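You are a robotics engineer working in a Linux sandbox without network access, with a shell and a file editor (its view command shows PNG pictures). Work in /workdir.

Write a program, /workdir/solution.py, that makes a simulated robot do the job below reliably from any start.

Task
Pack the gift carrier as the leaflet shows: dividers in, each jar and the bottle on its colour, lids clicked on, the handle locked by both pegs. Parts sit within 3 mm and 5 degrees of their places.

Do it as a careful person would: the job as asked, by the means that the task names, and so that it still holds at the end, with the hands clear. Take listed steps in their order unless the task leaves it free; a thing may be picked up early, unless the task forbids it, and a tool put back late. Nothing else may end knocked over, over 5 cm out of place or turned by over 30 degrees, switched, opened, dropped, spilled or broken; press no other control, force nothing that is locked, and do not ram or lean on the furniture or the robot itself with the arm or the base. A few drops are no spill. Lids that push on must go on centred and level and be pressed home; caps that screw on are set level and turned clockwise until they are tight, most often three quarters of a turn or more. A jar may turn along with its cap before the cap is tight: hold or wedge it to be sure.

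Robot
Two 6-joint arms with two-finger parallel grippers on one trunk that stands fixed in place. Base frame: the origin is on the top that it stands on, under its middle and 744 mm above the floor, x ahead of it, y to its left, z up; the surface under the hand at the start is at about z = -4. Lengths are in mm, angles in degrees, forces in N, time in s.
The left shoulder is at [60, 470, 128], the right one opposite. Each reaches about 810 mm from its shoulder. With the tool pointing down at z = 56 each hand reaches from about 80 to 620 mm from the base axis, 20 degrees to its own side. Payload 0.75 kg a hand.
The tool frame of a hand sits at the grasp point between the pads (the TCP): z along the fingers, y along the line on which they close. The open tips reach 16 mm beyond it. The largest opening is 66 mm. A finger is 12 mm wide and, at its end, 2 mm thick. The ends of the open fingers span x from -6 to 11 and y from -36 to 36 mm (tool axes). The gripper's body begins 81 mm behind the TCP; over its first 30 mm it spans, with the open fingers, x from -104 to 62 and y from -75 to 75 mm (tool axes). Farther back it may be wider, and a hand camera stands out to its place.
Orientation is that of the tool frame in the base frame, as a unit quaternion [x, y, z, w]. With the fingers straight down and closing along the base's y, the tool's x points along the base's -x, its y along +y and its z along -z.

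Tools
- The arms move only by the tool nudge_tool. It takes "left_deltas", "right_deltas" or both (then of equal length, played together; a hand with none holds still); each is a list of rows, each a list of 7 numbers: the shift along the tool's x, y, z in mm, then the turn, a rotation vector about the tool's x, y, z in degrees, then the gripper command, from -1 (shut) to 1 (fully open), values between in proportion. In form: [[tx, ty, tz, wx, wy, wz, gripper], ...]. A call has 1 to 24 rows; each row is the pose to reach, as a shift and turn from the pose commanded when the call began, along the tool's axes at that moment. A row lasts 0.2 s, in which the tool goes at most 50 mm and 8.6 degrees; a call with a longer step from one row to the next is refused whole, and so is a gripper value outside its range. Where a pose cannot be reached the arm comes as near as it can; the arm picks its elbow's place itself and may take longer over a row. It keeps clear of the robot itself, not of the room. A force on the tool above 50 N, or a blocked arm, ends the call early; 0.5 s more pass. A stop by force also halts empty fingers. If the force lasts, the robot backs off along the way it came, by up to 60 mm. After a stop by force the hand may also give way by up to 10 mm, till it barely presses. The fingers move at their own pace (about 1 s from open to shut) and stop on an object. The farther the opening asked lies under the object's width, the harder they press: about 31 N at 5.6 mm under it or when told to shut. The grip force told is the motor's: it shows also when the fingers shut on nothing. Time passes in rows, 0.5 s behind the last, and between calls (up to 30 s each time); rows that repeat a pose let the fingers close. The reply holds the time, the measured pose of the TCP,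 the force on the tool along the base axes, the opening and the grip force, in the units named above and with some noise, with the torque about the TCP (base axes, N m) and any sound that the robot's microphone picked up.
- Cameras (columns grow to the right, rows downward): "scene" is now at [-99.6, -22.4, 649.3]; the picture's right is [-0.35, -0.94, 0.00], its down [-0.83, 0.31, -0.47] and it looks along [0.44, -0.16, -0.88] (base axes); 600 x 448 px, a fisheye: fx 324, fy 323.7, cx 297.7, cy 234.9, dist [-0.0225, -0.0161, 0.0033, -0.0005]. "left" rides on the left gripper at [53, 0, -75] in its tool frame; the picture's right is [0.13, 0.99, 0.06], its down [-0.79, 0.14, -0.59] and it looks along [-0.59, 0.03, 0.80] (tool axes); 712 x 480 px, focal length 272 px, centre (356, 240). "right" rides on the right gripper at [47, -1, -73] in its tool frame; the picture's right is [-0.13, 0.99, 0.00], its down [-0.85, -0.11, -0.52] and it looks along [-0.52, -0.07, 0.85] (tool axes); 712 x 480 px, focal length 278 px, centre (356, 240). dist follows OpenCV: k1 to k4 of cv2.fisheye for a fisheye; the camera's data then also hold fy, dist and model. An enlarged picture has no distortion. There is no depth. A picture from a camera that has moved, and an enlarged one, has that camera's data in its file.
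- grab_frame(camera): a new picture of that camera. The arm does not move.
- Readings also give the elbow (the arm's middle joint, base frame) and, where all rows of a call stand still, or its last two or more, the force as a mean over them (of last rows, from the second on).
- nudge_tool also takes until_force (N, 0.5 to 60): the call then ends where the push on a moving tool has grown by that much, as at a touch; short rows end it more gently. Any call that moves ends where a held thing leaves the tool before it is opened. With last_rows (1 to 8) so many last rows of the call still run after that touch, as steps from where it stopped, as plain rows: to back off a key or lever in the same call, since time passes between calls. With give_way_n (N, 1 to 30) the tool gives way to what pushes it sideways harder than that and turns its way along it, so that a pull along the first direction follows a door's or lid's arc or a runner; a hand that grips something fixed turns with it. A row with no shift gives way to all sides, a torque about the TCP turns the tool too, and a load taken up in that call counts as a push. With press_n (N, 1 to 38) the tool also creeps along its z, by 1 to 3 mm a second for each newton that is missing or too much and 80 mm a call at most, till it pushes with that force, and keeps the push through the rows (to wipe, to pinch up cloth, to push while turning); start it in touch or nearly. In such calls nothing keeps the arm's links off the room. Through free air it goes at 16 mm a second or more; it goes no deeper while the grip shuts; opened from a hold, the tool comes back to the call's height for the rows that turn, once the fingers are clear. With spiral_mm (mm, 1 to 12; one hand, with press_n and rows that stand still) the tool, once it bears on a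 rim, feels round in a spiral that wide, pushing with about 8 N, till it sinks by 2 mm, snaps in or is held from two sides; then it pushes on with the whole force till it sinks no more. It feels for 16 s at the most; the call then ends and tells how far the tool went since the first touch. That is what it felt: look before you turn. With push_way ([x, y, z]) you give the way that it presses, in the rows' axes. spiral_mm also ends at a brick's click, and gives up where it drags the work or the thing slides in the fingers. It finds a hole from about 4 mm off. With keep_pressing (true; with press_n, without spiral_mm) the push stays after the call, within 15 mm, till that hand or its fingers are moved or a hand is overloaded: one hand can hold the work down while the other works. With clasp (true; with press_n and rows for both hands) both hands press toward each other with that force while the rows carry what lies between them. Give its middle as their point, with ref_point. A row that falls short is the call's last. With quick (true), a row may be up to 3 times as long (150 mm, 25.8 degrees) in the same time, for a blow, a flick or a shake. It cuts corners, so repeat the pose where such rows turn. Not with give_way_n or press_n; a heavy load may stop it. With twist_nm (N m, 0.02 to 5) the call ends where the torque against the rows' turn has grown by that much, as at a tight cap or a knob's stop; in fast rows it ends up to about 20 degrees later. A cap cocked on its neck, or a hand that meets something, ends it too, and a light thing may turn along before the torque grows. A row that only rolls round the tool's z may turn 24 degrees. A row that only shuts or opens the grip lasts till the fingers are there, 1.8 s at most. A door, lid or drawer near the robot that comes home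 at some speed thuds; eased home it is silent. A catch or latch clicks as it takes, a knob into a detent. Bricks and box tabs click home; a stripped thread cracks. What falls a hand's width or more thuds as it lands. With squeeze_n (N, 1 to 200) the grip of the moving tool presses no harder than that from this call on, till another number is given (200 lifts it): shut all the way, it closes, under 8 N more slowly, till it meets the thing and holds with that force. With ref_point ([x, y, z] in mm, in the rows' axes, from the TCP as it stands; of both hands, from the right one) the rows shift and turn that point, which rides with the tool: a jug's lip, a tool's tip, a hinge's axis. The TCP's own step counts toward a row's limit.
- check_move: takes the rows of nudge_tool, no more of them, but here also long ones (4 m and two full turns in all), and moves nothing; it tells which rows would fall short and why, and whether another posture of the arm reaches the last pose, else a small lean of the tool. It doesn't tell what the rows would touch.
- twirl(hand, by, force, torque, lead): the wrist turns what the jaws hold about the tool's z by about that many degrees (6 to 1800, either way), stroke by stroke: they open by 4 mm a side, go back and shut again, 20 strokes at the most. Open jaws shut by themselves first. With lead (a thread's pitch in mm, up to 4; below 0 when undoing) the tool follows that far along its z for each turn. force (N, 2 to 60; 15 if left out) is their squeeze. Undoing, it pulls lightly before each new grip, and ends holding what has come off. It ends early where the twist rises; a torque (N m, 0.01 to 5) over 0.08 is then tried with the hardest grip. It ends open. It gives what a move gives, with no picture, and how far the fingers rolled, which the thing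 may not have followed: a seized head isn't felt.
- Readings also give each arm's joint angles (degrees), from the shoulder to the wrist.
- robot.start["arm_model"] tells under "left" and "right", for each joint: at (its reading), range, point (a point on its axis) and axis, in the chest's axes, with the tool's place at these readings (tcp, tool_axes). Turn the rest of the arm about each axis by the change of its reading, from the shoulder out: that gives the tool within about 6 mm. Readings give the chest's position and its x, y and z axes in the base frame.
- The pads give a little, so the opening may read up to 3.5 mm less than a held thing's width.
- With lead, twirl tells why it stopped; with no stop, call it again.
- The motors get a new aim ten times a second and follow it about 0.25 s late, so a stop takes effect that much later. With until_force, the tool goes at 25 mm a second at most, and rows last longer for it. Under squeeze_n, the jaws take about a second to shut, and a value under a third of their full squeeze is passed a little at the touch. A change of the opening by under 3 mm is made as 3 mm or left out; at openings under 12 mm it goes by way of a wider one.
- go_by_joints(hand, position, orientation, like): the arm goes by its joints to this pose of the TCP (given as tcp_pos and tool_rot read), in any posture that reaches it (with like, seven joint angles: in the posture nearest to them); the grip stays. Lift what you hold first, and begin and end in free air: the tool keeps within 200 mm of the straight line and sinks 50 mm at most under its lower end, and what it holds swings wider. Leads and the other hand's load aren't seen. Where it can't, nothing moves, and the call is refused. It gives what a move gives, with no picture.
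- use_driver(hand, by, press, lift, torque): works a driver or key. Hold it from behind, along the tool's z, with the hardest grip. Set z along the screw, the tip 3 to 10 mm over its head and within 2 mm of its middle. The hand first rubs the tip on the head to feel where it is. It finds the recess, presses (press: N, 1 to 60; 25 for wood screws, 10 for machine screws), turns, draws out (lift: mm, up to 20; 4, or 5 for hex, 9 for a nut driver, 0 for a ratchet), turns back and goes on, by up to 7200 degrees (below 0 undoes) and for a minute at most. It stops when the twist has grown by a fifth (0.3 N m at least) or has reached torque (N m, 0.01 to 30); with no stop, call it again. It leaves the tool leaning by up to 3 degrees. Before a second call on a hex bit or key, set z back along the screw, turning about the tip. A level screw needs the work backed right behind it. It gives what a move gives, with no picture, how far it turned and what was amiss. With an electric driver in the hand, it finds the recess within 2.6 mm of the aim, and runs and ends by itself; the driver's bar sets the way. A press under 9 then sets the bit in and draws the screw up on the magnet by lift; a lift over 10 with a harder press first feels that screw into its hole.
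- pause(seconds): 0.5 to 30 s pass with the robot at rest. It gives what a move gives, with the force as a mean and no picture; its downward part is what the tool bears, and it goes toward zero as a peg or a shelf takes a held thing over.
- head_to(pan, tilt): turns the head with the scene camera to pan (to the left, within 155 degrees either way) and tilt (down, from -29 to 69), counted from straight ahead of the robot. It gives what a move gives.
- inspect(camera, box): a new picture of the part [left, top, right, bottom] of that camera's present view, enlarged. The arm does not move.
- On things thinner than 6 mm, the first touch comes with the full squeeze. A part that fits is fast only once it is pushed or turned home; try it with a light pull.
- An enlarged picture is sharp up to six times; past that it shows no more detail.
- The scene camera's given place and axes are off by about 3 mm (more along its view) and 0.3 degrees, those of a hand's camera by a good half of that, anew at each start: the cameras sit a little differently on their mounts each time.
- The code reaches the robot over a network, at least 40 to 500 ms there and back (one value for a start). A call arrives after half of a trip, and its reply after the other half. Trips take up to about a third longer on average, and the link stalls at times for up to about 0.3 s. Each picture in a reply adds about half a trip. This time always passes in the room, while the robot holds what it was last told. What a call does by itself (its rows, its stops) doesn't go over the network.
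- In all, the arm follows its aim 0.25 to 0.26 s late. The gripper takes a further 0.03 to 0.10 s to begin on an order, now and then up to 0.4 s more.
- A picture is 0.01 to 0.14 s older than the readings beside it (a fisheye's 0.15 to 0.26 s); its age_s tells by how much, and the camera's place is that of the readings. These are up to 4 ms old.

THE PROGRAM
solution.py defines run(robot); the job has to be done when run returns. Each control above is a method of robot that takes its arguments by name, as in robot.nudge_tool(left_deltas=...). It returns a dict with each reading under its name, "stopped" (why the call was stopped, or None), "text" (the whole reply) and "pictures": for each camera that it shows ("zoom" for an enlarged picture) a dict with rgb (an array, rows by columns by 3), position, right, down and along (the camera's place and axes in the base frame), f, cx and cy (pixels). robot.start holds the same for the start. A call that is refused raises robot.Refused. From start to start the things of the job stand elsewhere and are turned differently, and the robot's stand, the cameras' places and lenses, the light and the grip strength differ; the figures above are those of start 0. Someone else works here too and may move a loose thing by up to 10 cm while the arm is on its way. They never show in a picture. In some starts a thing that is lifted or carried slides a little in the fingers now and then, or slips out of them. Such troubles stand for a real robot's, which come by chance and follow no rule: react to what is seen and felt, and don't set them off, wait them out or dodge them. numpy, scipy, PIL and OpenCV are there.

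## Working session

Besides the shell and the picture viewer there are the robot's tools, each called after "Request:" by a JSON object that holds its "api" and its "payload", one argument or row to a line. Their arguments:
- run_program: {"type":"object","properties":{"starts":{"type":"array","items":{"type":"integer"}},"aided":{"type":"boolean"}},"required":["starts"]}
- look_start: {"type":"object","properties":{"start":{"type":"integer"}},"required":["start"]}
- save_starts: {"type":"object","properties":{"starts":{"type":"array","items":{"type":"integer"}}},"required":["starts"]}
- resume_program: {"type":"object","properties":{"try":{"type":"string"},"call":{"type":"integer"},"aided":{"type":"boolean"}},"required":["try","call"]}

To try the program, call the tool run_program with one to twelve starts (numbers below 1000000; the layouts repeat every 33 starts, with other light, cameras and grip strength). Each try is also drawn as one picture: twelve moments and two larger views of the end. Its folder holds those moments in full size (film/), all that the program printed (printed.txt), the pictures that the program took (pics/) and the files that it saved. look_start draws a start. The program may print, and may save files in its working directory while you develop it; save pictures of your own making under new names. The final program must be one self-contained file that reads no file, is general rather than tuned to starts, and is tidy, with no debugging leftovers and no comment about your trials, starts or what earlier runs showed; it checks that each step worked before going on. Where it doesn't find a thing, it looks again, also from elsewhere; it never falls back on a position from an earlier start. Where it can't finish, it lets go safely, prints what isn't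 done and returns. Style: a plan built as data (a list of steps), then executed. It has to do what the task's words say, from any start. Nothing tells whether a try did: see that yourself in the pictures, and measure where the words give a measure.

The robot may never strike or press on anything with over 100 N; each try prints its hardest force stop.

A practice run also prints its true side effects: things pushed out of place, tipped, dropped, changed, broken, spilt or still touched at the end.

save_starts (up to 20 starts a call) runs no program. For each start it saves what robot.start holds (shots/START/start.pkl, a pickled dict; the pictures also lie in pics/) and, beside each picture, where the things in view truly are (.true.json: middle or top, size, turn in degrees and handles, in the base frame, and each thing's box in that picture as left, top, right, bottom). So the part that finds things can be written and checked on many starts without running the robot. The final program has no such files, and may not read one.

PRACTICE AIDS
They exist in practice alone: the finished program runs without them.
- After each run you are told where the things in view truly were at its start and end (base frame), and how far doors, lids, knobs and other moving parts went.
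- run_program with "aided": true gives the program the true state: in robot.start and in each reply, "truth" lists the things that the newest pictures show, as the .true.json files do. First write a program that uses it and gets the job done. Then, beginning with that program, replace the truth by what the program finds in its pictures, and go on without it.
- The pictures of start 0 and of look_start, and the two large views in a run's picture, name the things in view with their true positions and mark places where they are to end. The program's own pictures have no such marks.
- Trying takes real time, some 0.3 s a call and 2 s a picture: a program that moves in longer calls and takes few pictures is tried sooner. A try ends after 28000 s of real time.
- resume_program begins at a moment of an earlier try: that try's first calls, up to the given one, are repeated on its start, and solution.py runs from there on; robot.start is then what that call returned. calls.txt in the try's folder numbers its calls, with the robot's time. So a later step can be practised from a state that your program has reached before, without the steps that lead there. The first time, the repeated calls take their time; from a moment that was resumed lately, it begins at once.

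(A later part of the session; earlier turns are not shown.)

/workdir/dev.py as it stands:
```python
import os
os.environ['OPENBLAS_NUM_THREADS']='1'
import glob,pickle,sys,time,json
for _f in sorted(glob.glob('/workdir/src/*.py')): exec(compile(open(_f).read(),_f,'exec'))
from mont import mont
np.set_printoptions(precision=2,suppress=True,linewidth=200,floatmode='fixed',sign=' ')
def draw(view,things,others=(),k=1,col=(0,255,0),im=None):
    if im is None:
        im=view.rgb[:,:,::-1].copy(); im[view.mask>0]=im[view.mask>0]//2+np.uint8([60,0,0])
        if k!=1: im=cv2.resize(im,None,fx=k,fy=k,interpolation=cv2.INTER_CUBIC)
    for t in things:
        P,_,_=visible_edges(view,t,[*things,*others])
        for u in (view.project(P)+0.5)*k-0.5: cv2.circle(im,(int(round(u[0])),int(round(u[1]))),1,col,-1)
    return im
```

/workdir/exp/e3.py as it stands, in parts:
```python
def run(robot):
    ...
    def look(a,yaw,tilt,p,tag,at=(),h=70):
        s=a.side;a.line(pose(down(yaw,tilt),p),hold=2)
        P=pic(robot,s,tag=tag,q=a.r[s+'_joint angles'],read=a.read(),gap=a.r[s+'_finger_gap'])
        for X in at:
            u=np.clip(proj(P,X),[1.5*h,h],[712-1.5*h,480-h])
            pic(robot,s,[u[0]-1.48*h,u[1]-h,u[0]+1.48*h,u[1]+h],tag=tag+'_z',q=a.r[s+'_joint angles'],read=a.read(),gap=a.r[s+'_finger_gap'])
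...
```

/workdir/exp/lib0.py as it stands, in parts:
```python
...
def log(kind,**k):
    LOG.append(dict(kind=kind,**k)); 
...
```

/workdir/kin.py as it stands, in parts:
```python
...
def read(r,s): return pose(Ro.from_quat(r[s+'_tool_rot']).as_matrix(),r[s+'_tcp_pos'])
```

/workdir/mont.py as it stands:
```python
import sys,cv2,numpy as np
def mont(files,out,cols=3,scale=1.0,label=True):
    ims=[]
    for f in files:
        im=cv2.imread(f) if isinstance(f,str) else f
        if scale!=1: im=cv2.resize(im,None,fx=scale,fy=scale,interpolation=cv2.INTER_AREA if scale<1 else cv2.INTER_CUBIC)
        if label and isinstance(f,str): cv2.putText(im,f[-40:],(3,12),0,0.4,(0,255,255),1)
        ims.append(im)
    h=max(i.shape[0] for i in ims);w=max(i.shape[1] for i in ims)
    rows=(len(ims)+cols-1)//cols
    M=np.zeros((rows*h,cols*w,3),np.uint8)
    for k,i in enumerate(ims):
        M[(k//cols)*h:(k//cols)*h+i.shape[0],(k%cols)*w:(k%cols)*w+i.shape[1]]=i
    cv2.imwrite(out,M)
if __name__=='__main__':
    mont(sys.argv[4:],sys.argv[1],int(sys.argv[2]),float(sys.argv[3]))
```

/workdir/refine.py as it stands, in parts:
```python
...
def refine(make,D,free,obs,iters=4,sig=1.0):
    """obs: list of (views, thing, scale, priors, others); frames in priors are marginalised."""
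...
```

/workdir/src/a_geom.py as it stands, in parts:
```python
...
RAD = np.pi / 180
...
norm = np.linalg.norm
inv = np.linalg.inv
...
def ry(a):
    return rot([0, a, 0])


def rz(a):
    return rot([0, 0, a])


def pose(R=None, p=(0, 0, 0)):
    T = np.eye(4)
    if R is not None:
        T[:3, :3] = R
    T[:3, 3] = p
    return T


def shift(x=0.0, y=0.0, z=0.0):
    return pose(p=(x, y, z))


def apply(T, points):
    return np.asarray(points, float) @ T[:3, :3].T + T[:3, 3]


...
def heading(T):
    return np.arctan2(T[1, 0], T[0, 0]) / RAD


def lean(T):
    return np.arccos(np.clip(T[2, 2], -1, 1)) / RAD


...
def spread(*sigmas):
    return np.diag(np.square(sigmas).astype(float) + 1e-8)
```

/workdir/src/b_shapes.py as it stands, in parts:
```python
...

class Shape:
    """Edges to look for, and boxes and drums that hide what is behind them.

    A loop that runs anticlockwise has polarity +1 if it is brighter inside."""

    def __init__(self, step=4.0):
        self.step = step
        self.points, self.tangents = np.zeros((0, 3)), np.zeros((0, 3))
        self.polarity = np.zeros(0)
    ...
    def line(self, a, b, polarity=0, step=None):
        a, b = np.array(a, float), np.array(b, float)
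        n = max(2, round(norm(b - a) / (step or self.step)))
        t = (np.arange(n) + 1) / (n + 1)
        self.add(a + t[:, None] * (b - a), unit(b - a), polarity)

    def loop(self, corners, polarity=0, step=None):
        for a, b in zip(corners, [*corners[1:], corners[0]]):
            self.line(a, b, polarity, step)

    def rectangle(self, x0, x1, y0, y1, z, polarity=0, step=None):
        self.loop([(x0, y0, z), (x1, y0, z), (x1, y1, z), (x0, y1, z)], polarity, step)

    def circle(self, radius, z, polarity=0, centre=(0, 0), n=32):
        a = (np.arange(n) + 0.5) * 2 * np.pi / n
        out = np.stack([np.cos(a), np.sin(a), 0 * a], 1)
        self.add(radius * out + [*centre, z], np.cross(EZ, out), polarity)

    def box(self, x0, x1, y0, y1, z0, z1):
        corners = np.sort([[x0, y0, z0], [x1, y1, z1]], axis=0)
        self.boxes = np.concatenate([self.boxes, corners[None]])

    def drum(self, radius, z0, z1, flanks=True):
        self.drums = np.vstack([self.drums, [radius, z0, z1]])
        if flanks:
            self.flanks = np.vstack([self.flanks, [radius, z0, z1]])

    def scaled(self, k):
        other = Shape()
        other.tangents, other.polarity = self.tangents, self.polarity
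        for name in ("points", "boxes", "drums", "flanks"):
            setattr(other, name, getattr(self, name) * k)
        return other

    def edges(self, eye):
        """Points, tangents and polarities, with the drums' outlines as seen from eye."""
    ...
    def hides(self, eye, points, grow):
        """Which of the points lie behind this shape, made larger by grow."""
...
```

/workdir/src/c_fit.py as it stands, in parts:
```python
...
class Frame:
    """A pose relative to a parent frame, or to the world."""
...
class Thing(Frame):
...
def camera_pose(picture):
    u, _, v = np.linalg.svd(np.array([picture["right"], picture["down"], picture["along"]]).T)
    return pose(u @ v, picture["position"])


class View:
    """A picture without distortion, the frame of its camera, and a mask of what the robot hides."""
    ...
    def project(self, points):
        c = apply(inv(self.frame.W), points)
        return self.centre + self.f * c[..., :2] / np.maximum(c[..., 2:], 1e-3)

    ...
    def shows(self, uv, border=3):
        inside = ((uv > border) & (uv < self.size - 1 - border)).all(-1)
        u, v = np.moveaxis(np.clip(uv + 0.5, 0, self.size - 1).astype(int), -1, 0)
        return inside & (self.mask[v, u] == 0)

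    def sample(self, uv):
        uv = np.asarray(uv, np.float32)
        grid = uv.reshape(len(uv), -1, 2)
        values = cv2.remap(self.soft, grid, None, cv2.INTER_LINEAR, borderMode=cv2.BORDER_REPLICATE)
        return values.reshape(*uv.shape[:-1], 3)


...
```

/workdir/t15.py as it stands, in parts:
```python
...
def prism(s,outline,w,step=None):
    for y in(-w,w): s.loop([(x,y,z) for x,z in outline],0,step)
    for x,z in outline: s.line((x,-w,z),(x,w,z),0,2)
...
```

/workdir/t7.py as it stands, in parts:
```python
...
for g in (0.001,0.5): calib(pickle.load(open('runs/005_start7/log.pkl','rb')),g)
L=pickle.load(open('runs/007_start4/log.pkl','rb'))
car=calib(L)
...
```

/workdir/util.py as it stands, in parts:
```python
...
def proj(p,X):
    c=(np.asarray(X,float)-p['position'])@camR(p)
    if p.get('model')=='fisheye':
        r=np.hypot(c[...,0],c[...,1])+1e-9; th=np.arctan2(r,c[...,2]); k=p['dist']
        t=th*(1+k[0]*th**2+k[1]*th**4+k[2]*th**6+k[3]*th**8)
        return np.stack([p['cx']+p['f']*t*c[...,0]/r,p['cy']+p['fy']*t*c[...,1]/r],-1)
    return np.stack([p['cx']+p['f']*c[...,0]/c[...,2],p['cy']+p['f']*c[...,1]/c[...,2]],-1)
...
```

View /workdir/tmp/m.png

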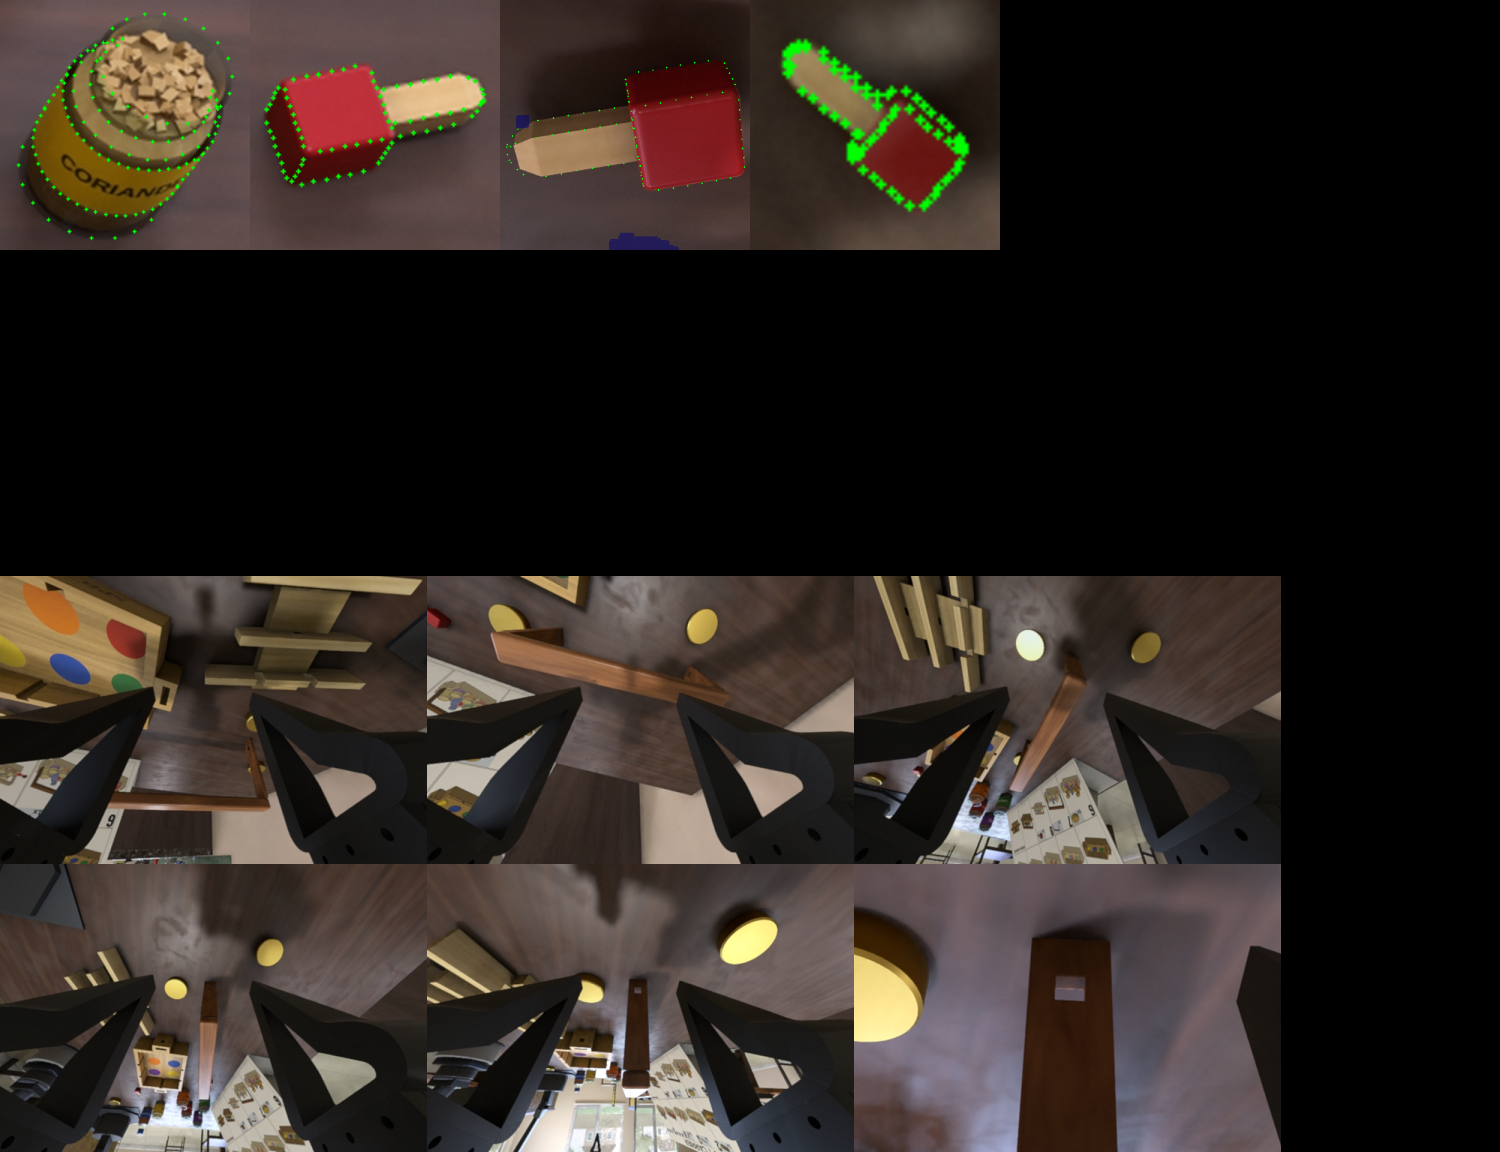

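```bash
cd /workdir && cat > t16.py <<'E'
from refine import *
import util
ims=[]
for s in [2,4,6,12]:
    L=pickle.load(open(f'runs/006_start{s}/log.pkl','rb'))
    tr=L[0]['r']['truth'][0];k=tr['size'][0]/238;z0=tr['foot_top_z'][0]
    V=[View(e['p'],Frame(camera_pose(e['p']))) for e in L if e.get('tag')=='tile'][3:]
    px={2:[(713-510,98),(908-510,98)],4:[(208,398-350),(397,413-350)],6:[(1184-1020,451-350),(1368-1020,454-350)],12:[(721-510,1103-1050),(917-510,1096-1050)]}[s]
    A,B=[np.array([640-2.2*v,560-2.2*u,0]) for u,v in px]
    eye=V[0].frame.W[:3,3];A,B=[eye+(p-eye)*(z0-eye[2])/(-eye[2]) for p in(A,B)]
    def make(w,h=150):
        sh=Shape(6.1);sh.line((0,-w,0),(0,w,0));sh.line((0,-w,0),(0,-w,h));sh.line((0,w,0),(0,w,h));return sh
    w=norm(A-B)/2
    t=Thing('l',make(w),pose(rz(np.degrees(np.arctan2(*(A-B)[1::-1]))-90)@ry(15),(A+B)/2))
    fit(V,[t],{t:spread(3,3,.1,.1,4,1)});fit(V,[t],{t:spread(3,3,.1,.1,3,1)})
    D=refine(make,dict(w=w),['w'],[(V,t,1,{t:spread(3,3,.1,.1,3,1)},[])],6,2)
    print(s,k,D['w'],D['w']/k,lean(t.T),t.T[:3,3],heading(t.T),tr['yaw'])
    F=[e['p'] for e in L if e.get('tag')=='fish'][0];im=cv2.resize(F['rgb'][:160,180:460,::-1],None,fx=2.5,fy=2.5,interpolation=cv2.INTER_CUBIC)
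    for h in range(0,300,20):
        for y in(-1,1):
            u=(util.proj(F,apply(t.T,[0,y*D['w'],h]))-[180,0])*2.5;cv2.circle(im,tuple(u.astype(int).tolist()),2,(0,0,255) if h%100 else (0,255,0),-1)
    ims.append(im)
mont(ims,'tmp/m.png',2)
E
python3 t16.py; cat t10.py
```

```text
w=212.82(0.33) share 0.84 rms 0.94
2 1.0588235294117647 212.82116667175538 200.9977685233245 29.559179738530194 [ 425.56 -103.29   -3.64] -0.22051894080147855 -90.0
w=209.52(0.31) share 0.92 rms 0.63
4 1.0 209.5217127070769 209.5217127070769 28.904896062643555 [ 520.19 -103.65   -3.27] -5.4739114187909195 -92.0
w=203.47(0.22) share 0.95 rms 0.37
6 0.9285714285714286 203.47385410575413 219.12568903696598 29.498950563639802 [419.43  -0.21  -5.11] -1.0836743694949542 -97.0
w=214.71(0.36) share 0.88 rms 0.64
12 1.0756302521008403 214.7096917248026 199.61291652540243 29.259641746011688 [ 531.10 -116.89    0.12] 0.7707751464037149 -89.0
from dev import *
import kin
for run in ['005_start0','005_start33','005_start7','007_start4']:
  L=pickle.load(open(f'runs/{run}/log.pkl','rb'))
  for s in SIDES:
    rows=[];prev=None
    for e in L:
        if e['kind']=='move' and e['side']==s:
            r=e['r'];q=inverse(s,kin.read(r,s));qc=inverse(s,e['cmd']);J=jacobian(s,q)
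            tau=J[:3].T@np.array(r[s+'_force'])/RAD/1000+J[3:].T@np.array(r[s+'_moment'])
            if prev is not None and abs(q[3])<60: rows.append([wrap(qc-q),tau,gravity(s,q),q-prev,q])
            prev=q
    lag,tau,g,dq,q=np.moveaxis(np.array(rows),1,0)
    K=[];G=[];Rs=[];Fr=[];Sd=[];Of=[]
    for j in range(6):
        A=np.c_[-lag[:,j],g[:,j],np.ones(len(g))];x=np.linalg.lstsq(A,tau[:,j],rcond=1e-6)[0];K.append(x[0]);Rs.append((tau[:,j]-A@x).std())
        m=abs(dq[:,j])>0.15;A=np.c_[np.sign(dq[m,j]),g[m,j],np.ones(m.sum())];x=np.linalg.lstsq(A,lag[m,j],rcond=1e-6)[0];Fr.append(x[0]);G.append(x[1]);Of.append(x[2]);Sd.append((lag[m,j]-A@x).std())
    print(run,s,'kp',np.array(K),'res',np.array(Rs),'\n    fric',np.array(Fr),'grav',np.array(G),'\n    off',np.array(Of),'sd',np.array(Sd))
print(g.mean(0),g.std(0))
```

View /workdir/tmp/m.png

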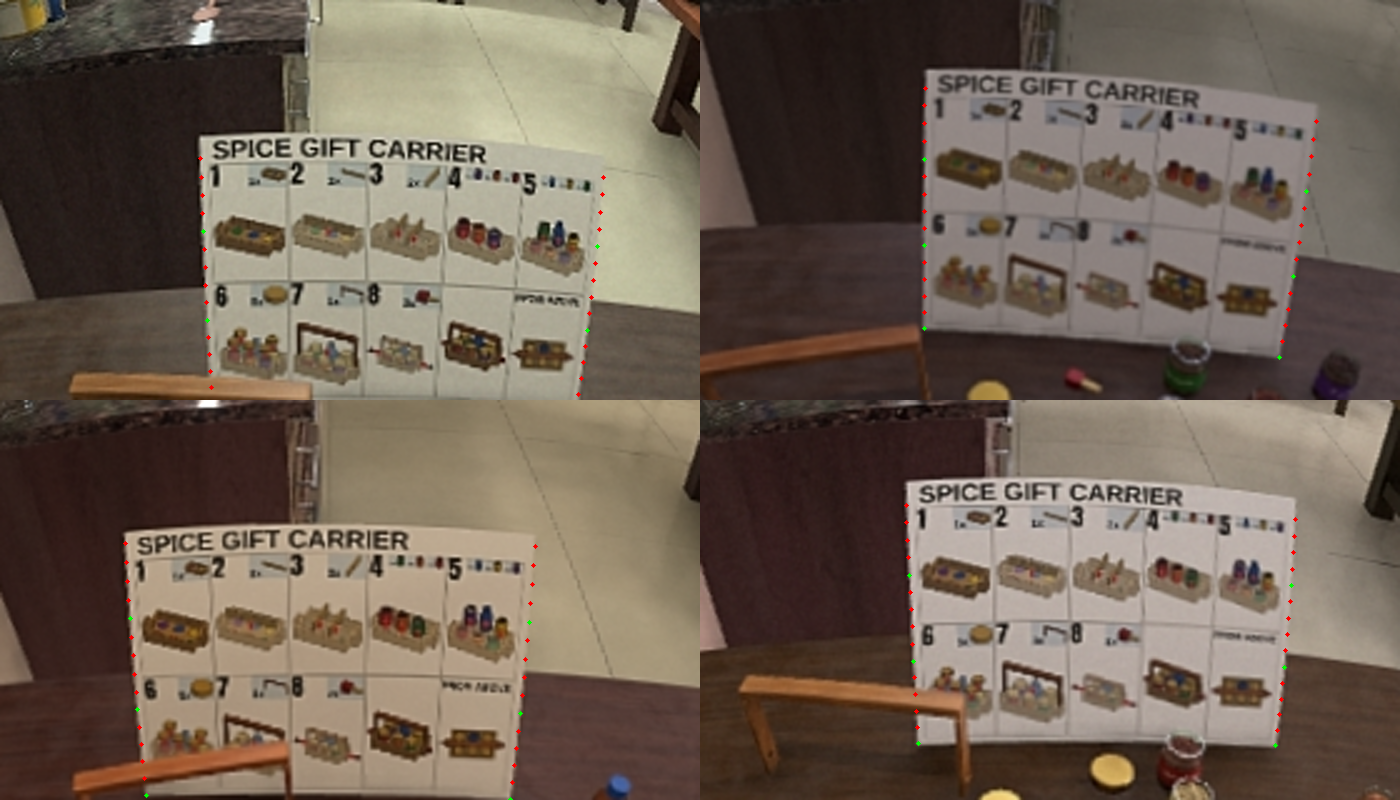

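```bash
cd /workdir && cat > t17.py <<'E'
from dev import *
FINGER=np.array([(16,-2,8,0,2),(0,-8,13,0,9),(-20,-15,19,1,17.5),(-40,-22,26,4,25),(-50,-25,29,4,27),(-75,-25,29,4,27)])
ims=[]
L=pickle.load(open('runs/007_start4/log.pkl','rb'));P=[e for e in L if e['kind']=='pic']
E=[P[i] for i in(12,16,20,52)]
for r in('005_start0','005_start7'):
    L=pickle.load(open(f'runs/{r}/log.pkl','rb'))
    E+=[[e for e in L if e['kind']=='pic' and e['cam']==s][0] for s in(['left'] if r[-1]=='0' else ['right'])]
for e in E:
    v=View(e['p'],Frame(inv(e['read'])@camera_pose(e['p'])));gap=e['r'][e['cam']+'_finger_gap'];im=np.ascontiguousarray((255*(v.rgb[:,:,::-1]/255)**.6).astype(np.uint8))
    for sg in(-1,1):
        for a,b in[(1,3),(1,4),(2,3),(2,4)]:
            p=np.stack([FINGER[:,a],sg*(gap/2+FINGER[:,b]),FINGER[:,0]],1)
            cv2.polylines(im,[v.project(p).astype(np.int32)],False,(0,255,0) if a==2 else (0,255,255))
    cv2.putText(im,'%.1f'%gap,(5,20),0,.7,(0,255,255),2);ims.append(im)
mont(ims,'tmp/m.png',3,.7)
E
python3 t17.py
```

```text
Traceback (most recent call last):
  File "/workdir/t17.py", line 10, in <module>
    v=View(e['p'],Frame(inv(e['read'])@camera_pose(e['p'])));gap=e['r'][e['cam']+'_finger_gap'];im=np.ascontiguousarray((255*(v.rgb[:,:,::-1]/255)**.6).astype(np.uint8))
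                                                                 ~~~~~~^^^^^^^^^^^^^^^^^^^^^^^^
KeyError: 'right_finger_gap'
```

View /workdir/tmp/m.png

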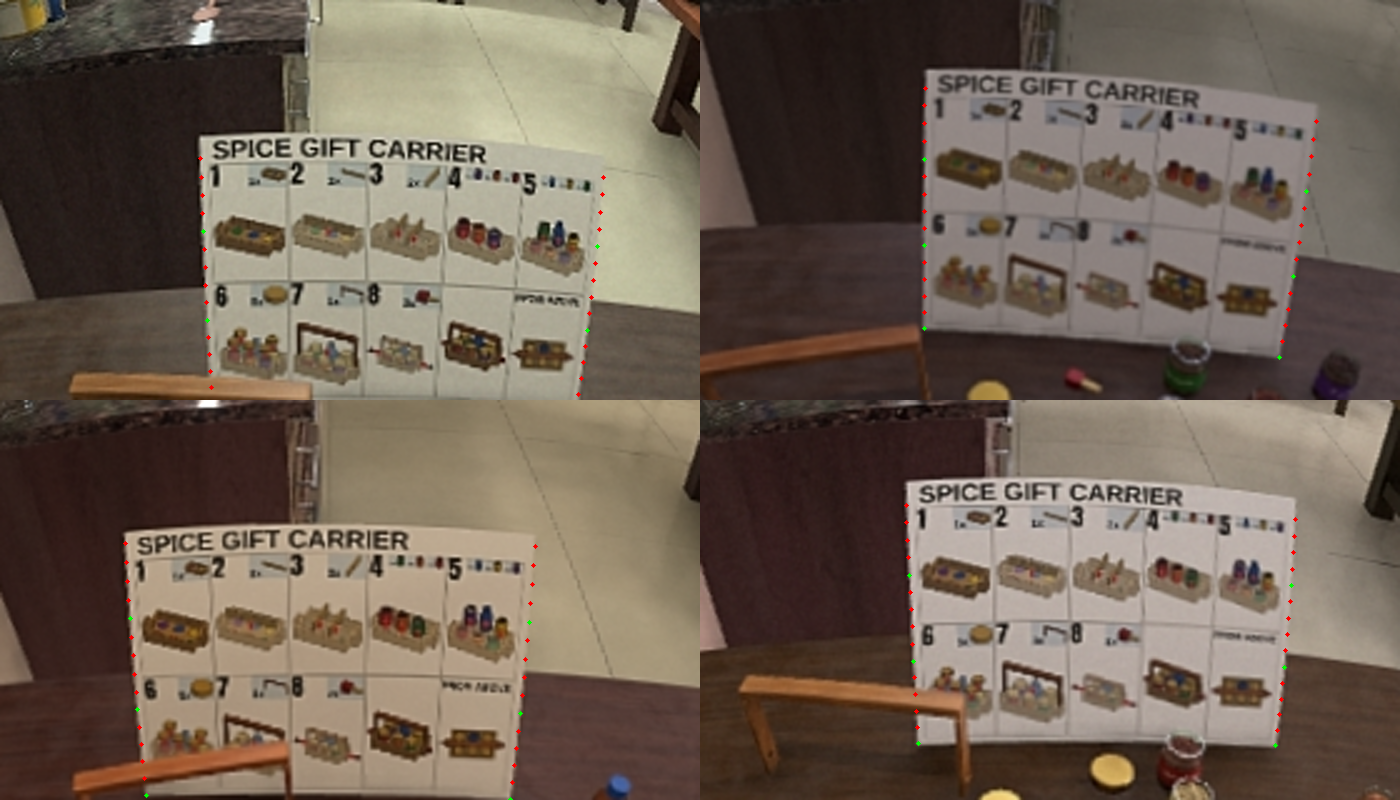

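```bash
cd /workdir && python3 - <<'E'
s=open('t17.py').read()
s=s.replace("ims=[]\n","""ims=[]
def load(f):
    L=pickle.load(f);last={}
    for e in L: last={**last,**e['r']};e['r0']=e['r'];e['r']=last
    return L
""",1).replace("L=pickle.load(open","L=load(open")+"print(e['r0'])\n"
open('t17.py','w').write(s)
E
python3 t17.py
```

```text
{'stopped': None, 'text': 'taken', 'taken': '', 'truth': [{'name': 'gift carrier', 'centre': [261.0, -2.0, 11.0], 'size': [220.0, 120.0, 41.0], 'yaw': -93.0, 'tilt': 0, 'foot_top_z': [-10.0, 31.0]}, {'name': 'long divider', 'centre': [233.0, 274.0, 10.0], 'size': [167.0, 7.0, 31.0], 'yaw': 54.0, 'tilt': 0, 'foot_top_z': [-6.0, 26.0]}, {'name': 'short divider', 'centre': [203.0, 296.0, 10.0], 'size': [111.0, 7.0, 31.0], 'yaw': 54.0, 'tilt': 0, 'foot_top_z': [-6.0, 26.0]}, {'name': 'short divider', 'centre': [173.0, 317.0, 10.0], 'size': [111.0, 7.0, 31.0], 'yaw': 54.0, 'tilt': 0, 'foot_top_z': [-6.0, 26.0]}, {'name': 'star anise jar', 'centre': [345.0, -402.0, 19.0], 'size': [41.0, 41.0, 57.0], 'yaw': 146.0, 'tilt': 0, 'foot_top_z': [-10.0, 48.0]}, {'name': 'cinnamon jar', 'centre': [314.0, -230.0, 19.0], 'size': [41.0, 41.0, 57.0], 'yaw': -133.0, 'tilt': 0, 'foot_top_z': [-10.0, 48.0]}, {'name': 'clove jar', 'centre': [279.0, -320.0, 19.0], 'size': [41.0, 41.0, 57.0], 'yaw': -20.0, 'tilt': 0, 'foot_top_z': [-10.0, 48.0]}, {'name': 'cardamom jar', 'centre': [469.0, -202.0, 19.0], 'size': [41.0, 41.0, 57.0], 'yaw': -11.0, 'tilt': 0, 'foot_top_z': [-10.0, 48.0]}, {'name': 'coriander jar', 'centre': [367.0, -202.0, 19.0], 'size': [41.0, 41.0, 57.0], 'yaw': -170.0, 'tilt': 0, 'foot_top_z': [-10.0, 48.0]}, {'name': 'fish sauce bottle', 'centre': [445.0, -329.0, 34.0], 'size': [41.0, 41.0, 87.0], 'yaw': -74.0, 'tilt': 0, 'foot_top_z': [-10.0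, 77.0]}, {'name': 'carrying handle', 'centre': [397.0, 128.0, 49.0], 'size': [207.0, 22.0, 116.0], 'yaw': -88.0, 'tilt': 0, 'foot_top_z': [-10.0, 107.0]}, {'name': 'locking peg', 'centre': [154.0, -222.0, -2.0], 'size': [36.0, 15.0, 15.0], 'yaw': -78.0, 'tilt': 0, 'foot_top_z': [-10.0, 5.0]}, {'name': 'locking peg', 'centre': [453.0, -136.0, -2.0], 'size': [36.0, 15.0, 15.0], 'yaw': -80.0, 'tilt': 0, 'foot_top_z': [-10.0, 5.0]}, {'name': 'jar lid', 'centre': [258.0, 476.0, -2.0], 'size': [42.0, 42.0, 14.0], 'yaw': -107.0, 'tilt': 0, 'foot_top_z': [-10.0, 5.0]}, {'name': 'jar lid', 'centre': [224.0, -219.0, -2.0], 'size': [42.0, 42.0, 14.0], 'yaw': 162.0, 'tilt': 0, 'foot_top_z': [-10.0, 5.0]}, {'name': 'jar lid', 'centre': [114.0, -278.0, -2.0], 'size': [42.0, 42.0, 14.0], 'yaw': -58.0, 'tilt': 0, 'foot_top_z': [-10.0, 5.0]}]}
```

View /workdir/tmp/m.png

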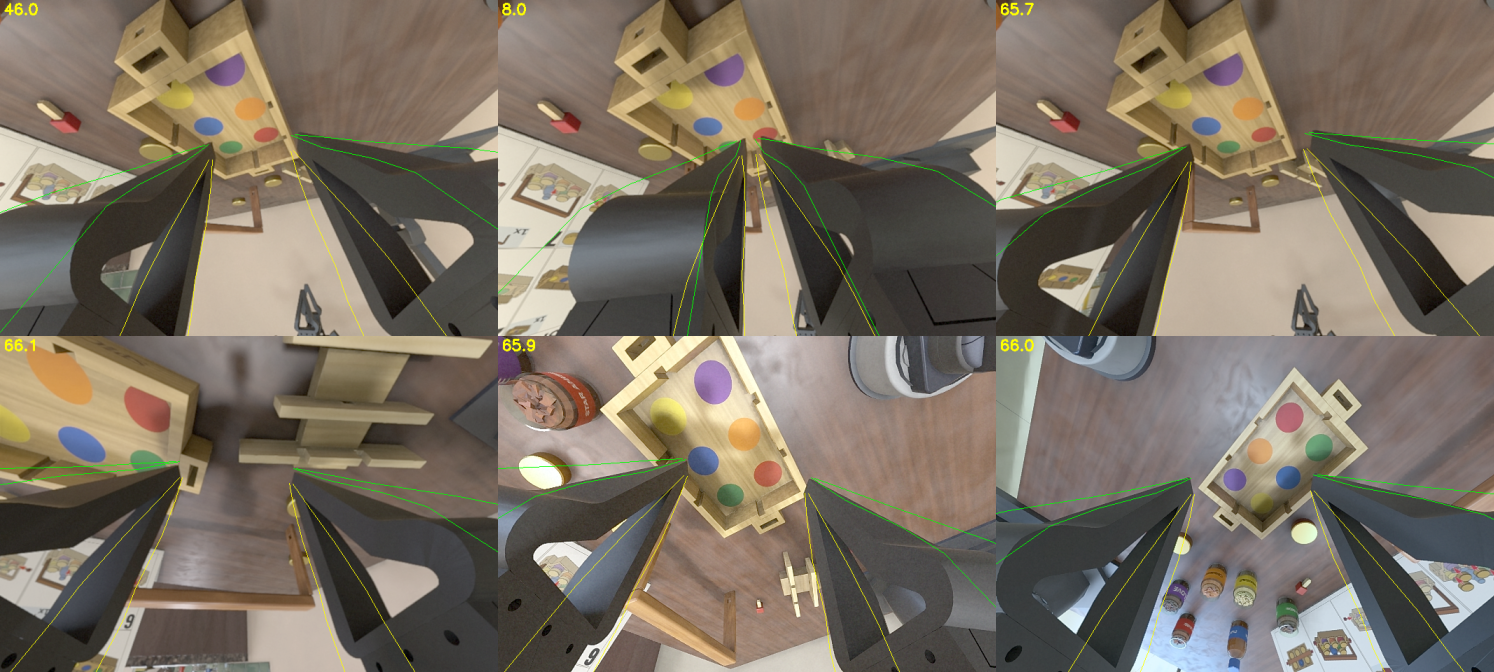

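```bash
cd /workdir && python3 - <<'E'
s=open('src/b_shapes.py').read()
s=s.replace('''    def box(self,''','''    def prism(self, outline, half):
        """The edges of an outline in x and z that is drawn out along y."""
        for y in (-half, half):
            self.loop([(x, y, z) for x, z in outline])
        for x, z in outline:
            self.line((x, -half, z), (x, half, z), step=2)

    def hole(self, x, z, half, polarity=0):
        self.loop([(x, half * a, z + half * b) for a, b in SQUARE], polarity, 2.5)

    def box(self,''')
s=s.replace('''class Shape:''','''SQUARE = ((-1, -1), (1, -1), (1, 1), (-1, 1))


class Shape:''')
s=s.rstrip()+'''

    def distance(self, points):
        """How far the points are from this shape; below zero inside it."""
        nearest = np.full(len(points), np.inf)
        across = np.hypot(points[:, 0], points[:, 1])
        gaps = [np.maximum(low - points, points - high).T for low, high in self.boxes]
        gaps += [np.array([across - r, np.maximum(z0 - points[:, 2], points[:, 2] - z1)]) for r, z0, z1 in self.drums]
        for gap in gaps:
            nearest = np.minimum(nearest, norm(np.maximum(gap, 0), axis=0) + np.minimum(gap.max(0), 0))
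        return nearest

    def bounds(self):
        return np.array([self.points.min(0), self.points.max(0)])

    def corners(self):
        return np.array(list(itertools.product(*self.bounds().T)))


RIM, FLOOR, SOCKET_END, PEG_HOLE = 44.0, 10.0, 119.0, 28.6
CELLS = [(x, y) for y in (-30, 30) for x in (-60, 0, 60)]


def mirrored(half):
    return half + [(-x, z) for x, z in half[::-1]]


def carrier_shape():
    s, groove = Shape(5), 4.75
    half = [(96, -65), (96, -20), (SOCKET_END, -20), (SOCKET_END, 20), (96, 20), (96, 65)]
    outer = half + [(-x, -y) for x, y in half]
    s.loop([(x, y, RIM) for x, y in outer], 1)
    s.rectangle(-96, 96, -65, 65, 0, step=10)
    for x, y in outer:
        if (abs(x), abs(y)) != (96, 20):
            s.line((x, y, 3), (x, y, RIM), step=8)
    half = [(86, -56), (86, -groove), (91, -groove), (91, groove), (86, groove), (86, 56)]
    for x in (30, -30):
        half += [(x + groove, 56), (x + groove, 61), (x - groove, 61), (x - groove, 56)]
    s.loop([(x, y, RIM) for x, y in half] + [(-x, -y, RIM) for x, y in half], -1)
    s.box(-96, 96, -65, 65, 0, FLOOR)
    for cell in CELLS:
        s.circle(18.8, FLOOR + 0.35, centre=cell, n=20)
    for k in (-1, 1):
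        s.rectangle(*sorted((105 * k, 112.6 * k)), -12.8, 12.8, RIM, -1, 3)
        s.hole(SOCKET_END * k, PEG_HOLE, 4, -k)
        s.box(96 * k, SOCKET_END * k, -20, 20, 0, RIM)
        s.box(91 * k, 96 * k, -65, 65, 0, RIM)
        s.box(-96, 96, 61 * k, 65 * k, 0, RIM)
        for x0, x1 in ((-96, -30 - groove), (groove - 30, 30 - groove), (30 + groove, 96)):
            s.box(x0, x1, 56 * k, 65 * k, 0, RIM)
        for m in (-1, 1):
            s.box(86 * k, 96 * k, groove * m, 65 * m, 0, RIM)
    return s


def long_divider_shape():
    s = Shape(6)
    s.prism(mirrored([(90.45, 0), (90.45, 33.9), (34.8, 33.9), (34.8, 16.6), (25.2, 16.6), (25.2, 33.9)]), 3.9)
    s.box(-90.45, 90.45, -3.9, 3.9, 0, 16.6)
    for x0, x1 in ((-90.45, -34.8), (-25.2, 25.2), (34.8, 90.45)):
        s.box(x0, x1, -3.9, 3.9, 0, 33.9)
    return s


def short_divider_shape():
    s = Shape(5)
    s.prism(mirrored([(4.8, 17.3), (4.8, 0), (60.45, 0), (60.45, 33.9)]), 3.9)
    s.box(-60.45, 60.45, -3.9, 3.9, 17.3, 33.9)
    for k in (-1, 1):
        s.box(4.8 * k, 60.45 * k, -3.9, 3.9, 0, 33.9)
    return s


def rack_shape():
    s = Shape(6)
    for y0, y1 in ((-57.2, -45), (-35, -5), (5, 35), (45, 57.2)):
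        s.rectangle(-30, 30, y0, y1, 17.5)
        s.box(-30, 30, y0, y1, 0, 17.5)
    s.rectangle(-30, 30, -57.2, 57.2, 0, step=12)
    return s


def jar_shape():
    s = Shape()
    for radius, z, n in ((22, 0.2, 16), (22.3, 15, 48), (22.3, 42, 48), (20.5, 45.2, 20), (18.5, 62, 20)):
        s.circle(radius, z, n=n)
    s.drum(22.3, 15, 42)
    for radius, z0, z1 in ((22, 0, 16), (20.5, 41, 45.2), (16, 44, 56)):
        s.drum(radius, z0, z1, flanks=False)
    return s


def bottle_shape():
    s = Shape()
    for radius, z, n in ((21.5, 1, 16), (22.4, 15.4, 48), (22.4, 42.4, 48), (12, 77.9, 28), (12, 93.5, 28)):
        s.circle(radius, z, n=n)
    s.drum(22.4, 15.4, 42.4)
    s.drum(12, 77.9, 93.5)
    for radius, z0, z1 in ((21.5, 1, 60), (16, 59, 69), (8, 68, 79)):
        s.drum(radius, z0, z1, flanks=False)
    return s


def lid_shape():
    s = Shape()
    for radius, z, n in ((21.2, 15, 48), (22.4, 13.5, 24), (22.4, 0, 32)):
        s.circle(radius, z, n=n)
    s.drum(22.4, 0, 13.5)
    s.drum(21.2, 0, 15, flanks=False)
    return s


def handle_shape():
    s = Shape(8)
    s.prism(mirrored([(106, 113.6), (106, 0), (111.9, 0), (111.9, 125.6)]), 11.6)
    s.box(-111.9, 111.9, -11.6, 11.6, 113.6, 125.6)
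    for k in (-1, 1):
        s.box(106 * k, 111.9 * k, -11.6, 11.6, 0, 125.6)
        for x in (106, 111.9):
            s.hole(x * k, 20.3, 4.2)
    return s


def peg_shape():
    s = Shape(2.5)
    s.prism([(-19.5, 0.4), (-2.5, 0.4), (-2.5, 15.6), (-19.5, 15.6)], 7.6)
    for a, b in SQUARE:
        s.line((-2.5, 3.55 * a, 8 + 3.55 * b), (15.6, 3.55 * a, 8 + 3.55 * b))
        s.line((15.6, 3.55 * a, 8 + 3.55 * b), (18.9, 1.9 * a, 8 + 1.9 * b))
    s.hole(18.9, 8, 1.9)
    s.box(-19.5, -2.5, -7.6, 7.6, 0.4, 15.6)
    s.box(-3, 15.6, -3.55, 3.55, 4.45, 11.55)
    s.box(15, 18.9, -1.9, 1.9, 6.1, 9.9)
    return s


def leaflet_shape():
    """A tent card; only the foot of its face is looked for."""
    s, slope = Shape(6), np.tan(30 * RAD)
    s.line((0, 210, 0), (0, -210, 0), 1)
    for y in (-210, 210):
        s.line((0, y, 0), (90 * slope, y, 90), step=4)
    for z in range(0, 260, 20):
        s.box(z * slope + 1, 300 - z * slope, -210, 210, z, z + 20)
    return s


SHAPES = {"carrier": carrier_shape(), "long divider": long_divider_shape(), "short divider": short_divider_shape(),
          "rack": rack_shape(), "jar": jar_shape(), "bottle": bottle_shape(), "lid": lid_shape(),
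          "handle": handle_shape(), "peg": peg_shape(), "leaflet": leaflet_shape()}


'''
open('src/b_shapes.py','w').write(s)
E
cat > src/c_sweep.py <<'E'
# ---------------------------------------------------------------- sweeping the table for a shape

TABLE = np.array([[-140.0, -620.0], [720.0, 620.0]])
WAYS = 12


class Chart:
    """The edges in pictures taken from one place, by their direction, as they fall on the table."""

    def __init__(self, views, level):
        self.views, self.level, self.eye = views, level, views[0].frame.W[:3, 3]
        x, y = np.meshgrid(*(np.arange(*span) for span in TABLE.T), indexing="ij")
        ground = np.stack([x, y, np.full(x.shape, level)], -1)
        strength, angle = np.zeros((2, *x.shape), np.float32)
        for view in views:
            uv = view.project(ground)
            seen = cv2.erode(view.shows(uv).astype(np.uint8), np.ones((5, 5))) > 0
            colour = cv2.GaussianBlur(np.log(view.sample(uv) + 20), (0, 0), 0.7)
            colour = 2 * colour - colour.mean(2, keepdims=True)
            gx, gy = (cv2.Sobel(colour, -1, *order) / 4 for order in ((0, 1), (1, 0)))
            power = (gx ** 2 + gy ** 2).mean(2)
            strength[seen] = (power / (power + 0.13 ** 2))[seen]
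            angle[seen] = np.arctan2(2 * (gx * gy).sum(2), (gx ** 2 - gy ** 2).sum(2))[seen]
        near = cv2.getStructuringElement(cv2.MORPH_ELLIPSE, (5, 5))
        maps = np.array([cv2.dilate(strength * np.maximum(-np.cos(angle - 2 * np.pi * k / WAYS), 0) ** 3, near)
                         for k in range(WAYS)])
        self.maps = maps - 0.6 * np.roll(maps, WAYS // 2, axis=0)
        self.maps[:, [0, -1]] = self.maps[:, :, [0, -1]] = 0

    def cast(self, points):
        """Where points appear on the chart, and how much they are enlarged there."""
        larger = (self.eye[2] - self.level) / np.maximum(self.eye[2] - points[:, 2:], 20)
        return self.eye[:2] + (points[:, :2] - self.eye[:2]) * larger - TABLE[0], larger

    def sweep(self, shape, rests, count, cell=160, step=3):
        """The likeliest poses of a shape that lies on the table in one of the given ways."""
        found, moves = [], np.arange(-cell / 2, cell / 2, step)
        middles = itertools.product(*(np.arange(low + cell / 2, high - cell / 2, cell) for low, high in TABLE.T))
        _, rows, columns = self.maps.shape
        for middle, rest in itertools.product(middles, rests):
            T = shift(*middle, self.level) @ rest
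            eye = apply(inv(T), self.eye)
            points, tangents, _ = shape.edges(eye)
            some = np.linspace(0, len(points) - 1, 110).astype(int)
            some = some[~shape.hides(eye, points[some], -0.25)]
            at, larger = self.cast(apply(T, points[some]))
            way = self.cast(apply(T, points[some] + tangents[some]))[0] - at
            way = np.round(np.arctan2(way[:, 1], way[:, 0]) * WAYS / np.pi).astype(int) % WAYS
            i = np.clip(at[:, :1] + larger * moves + 0.5, 0, rows - 1).astype(int) + rows * way[:, None]
            j = np.clip(at[:, 1:] + larger * moves + 0.5, 0, columns - 1).astype(int)
            score = self.maps.take(columns * i[:, :, None] + j[:, None]).mean(0)
            for a, b in np.argwhere((score >= cv2.dilate(score, np.ones((7, 7)))) & (score > 0.1)):
                found.append((score[a, b], shift(moves[a], moves[b]) @ T))
        best = []
        for score, T in sorted(found, key=lambda entry: -entry[0]):
            if all(norm(T[:3, 3] - B[:3, 3]) > 8 or norm(T[:3, :3] - B[:3, :3]) > 0.5 for _, B in best):
                best.append((score, T))
                if len(best) == count:
                    break
        return best


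def turned(period, step, rest=np.eye(4)):
    return [pose(rz(a)) @ rest for a in np.arange(0, period, step)]


E
cat > t18.py <<'E'
from dev import *
NAME={'gift carrier':'carrier','carrying handle':'handle','locking peg':'peg','jar lid':'lid','fish sauce bottle':'bottle'}
def kind(n): return NAME.get(n,'jar' if n.endswith(' jar') else n)
def load(s):
    L=pickle.load(open(f'runs/006_start{s}/log.pkl','rb'));T={}
    for e in L:
        for t in e['r'].get('truth',[]): T[tuple(t['centre'])]=t
    return [View(e['p'],Frame(camera_pose(e['p']))) for e in L if e.get('tag')=='tile'],list(T.values())
if __name__=='__main__':
  for s in map(int,sys.argv[1:]):
    V,T=load(s);k=T[0]['size'][0]/238;z0=T[0]['foot_top_z'][0]
    t=time.time();C=Chart(V,z0);print('==',s,'chart %.1f'%(time.time()-t))
    for n,rests,c in[('carrier',turned(180,3),2),('leaflet',[pose(rz(a)) for a in np.arange(-30,30,1.5)],2),('handle',turned(180,2.5),2),('long divider',turned(180,3,shift(z=4)),3),('short divider',turned(180,4,shift(z=4)),5),('rack',turned(180,5),2),('bottle',[np.eye(4)],3),('jar',[np.eye(4)],10),('lid',[np.eye(4)],9),('peg',turned(360,15),5)]:
        t=time.time();B=C.sweep(SHAPES[n].scaled(k if n!='leaflet' else 1+.36*(k-1)),rests,c)
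        def tag(P):
            d=[(norm(P[:2,3]-x['centre'][:2]),kind(x['name'])) for x in T];d=min(d);return ('*' if d[1]==n else d[1][:2]) if d[0]<8 else ''
        print(n,'%.1fs'%(time.time()-t),' '.join('%.2f%s'%(a,tag(P)) for a,P in B))
E
python3 t18.py 4 11 10
```

```text
== 4 chart 1.0
carrier 1.3s 0.80* 0.39
leaflet 0.8s 0.87 0.86
handle 1.1s 0.70* 0.51
long divider 0.9s 0.71* 0.62 0.52
short divider 0.7s 0.66 0.65 0.65 0.65* 0.64
rack 0.6s 0.64sh 0.47
bottle 0.0s 0.91* 0.57ja 0.54
jar 0.0s 0.81* 0.78bo 0.77* 0.71 0.71* 0.69* 0.67* 0.58 0.56 0.48
lid 0.0s 0.94* 0.91 0.89* 0.86 0.77 0.75 0.67 0.65 0.62
peg 0.4s 0.78* 0.77* 0.47 0.47 0.47
== 11 chart 1.0
carrier 1.4s 0.82* 0.35
leaflet 0.8s 0.85 0.84
handle 1.1s 0.73* 0.58
long divider 1.0s 0.61* 0.60 0.50
short divider 0.7s 0.67 0.65 0.65 0.64* 0.64
rack 0.6s 0.63sh 0.47
bottle 0.0s 0.83* 0.58ja 0.53ja
jar 0.0s 0.78* 0.76* 0.75 0.74* 0.73 0.72* 0.66li 0.65 0.63li 0.63
lid 0.0s 0.93 0.92* 0.91 0.90* 0.90 0.81 0.80 0.67 0.66
peg 0.4s 0.79* 0.70* 0.53 0.52 0.51
== 10 chart 1.0
carrier 1.3s 0.80* 0.35
leaflet 0.8s 0.78 0.78
handle 1.1s 0.72* 0.60
long divider 1.0s 0.66* 0.63 0.52
short divider 0.7s 0.66 0.64 0.64 0.62 0.62
rack 0.7s 0.52 0.49
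bottle 0.0s 0.85* 0.58ja 0.52ja
jar 0.0s 0.73* 0.73* 0.72* 0.69* 0.68bo 0.68 0.66* 0.63* 0.60 0.60
lid 0.0s 0.94* 0.92 0.87* 0.86* 0.81 0.75 0.73 0.72 0.65
peg 0.4s 0.71* 0.67* 0.48 0.47 0.47
```

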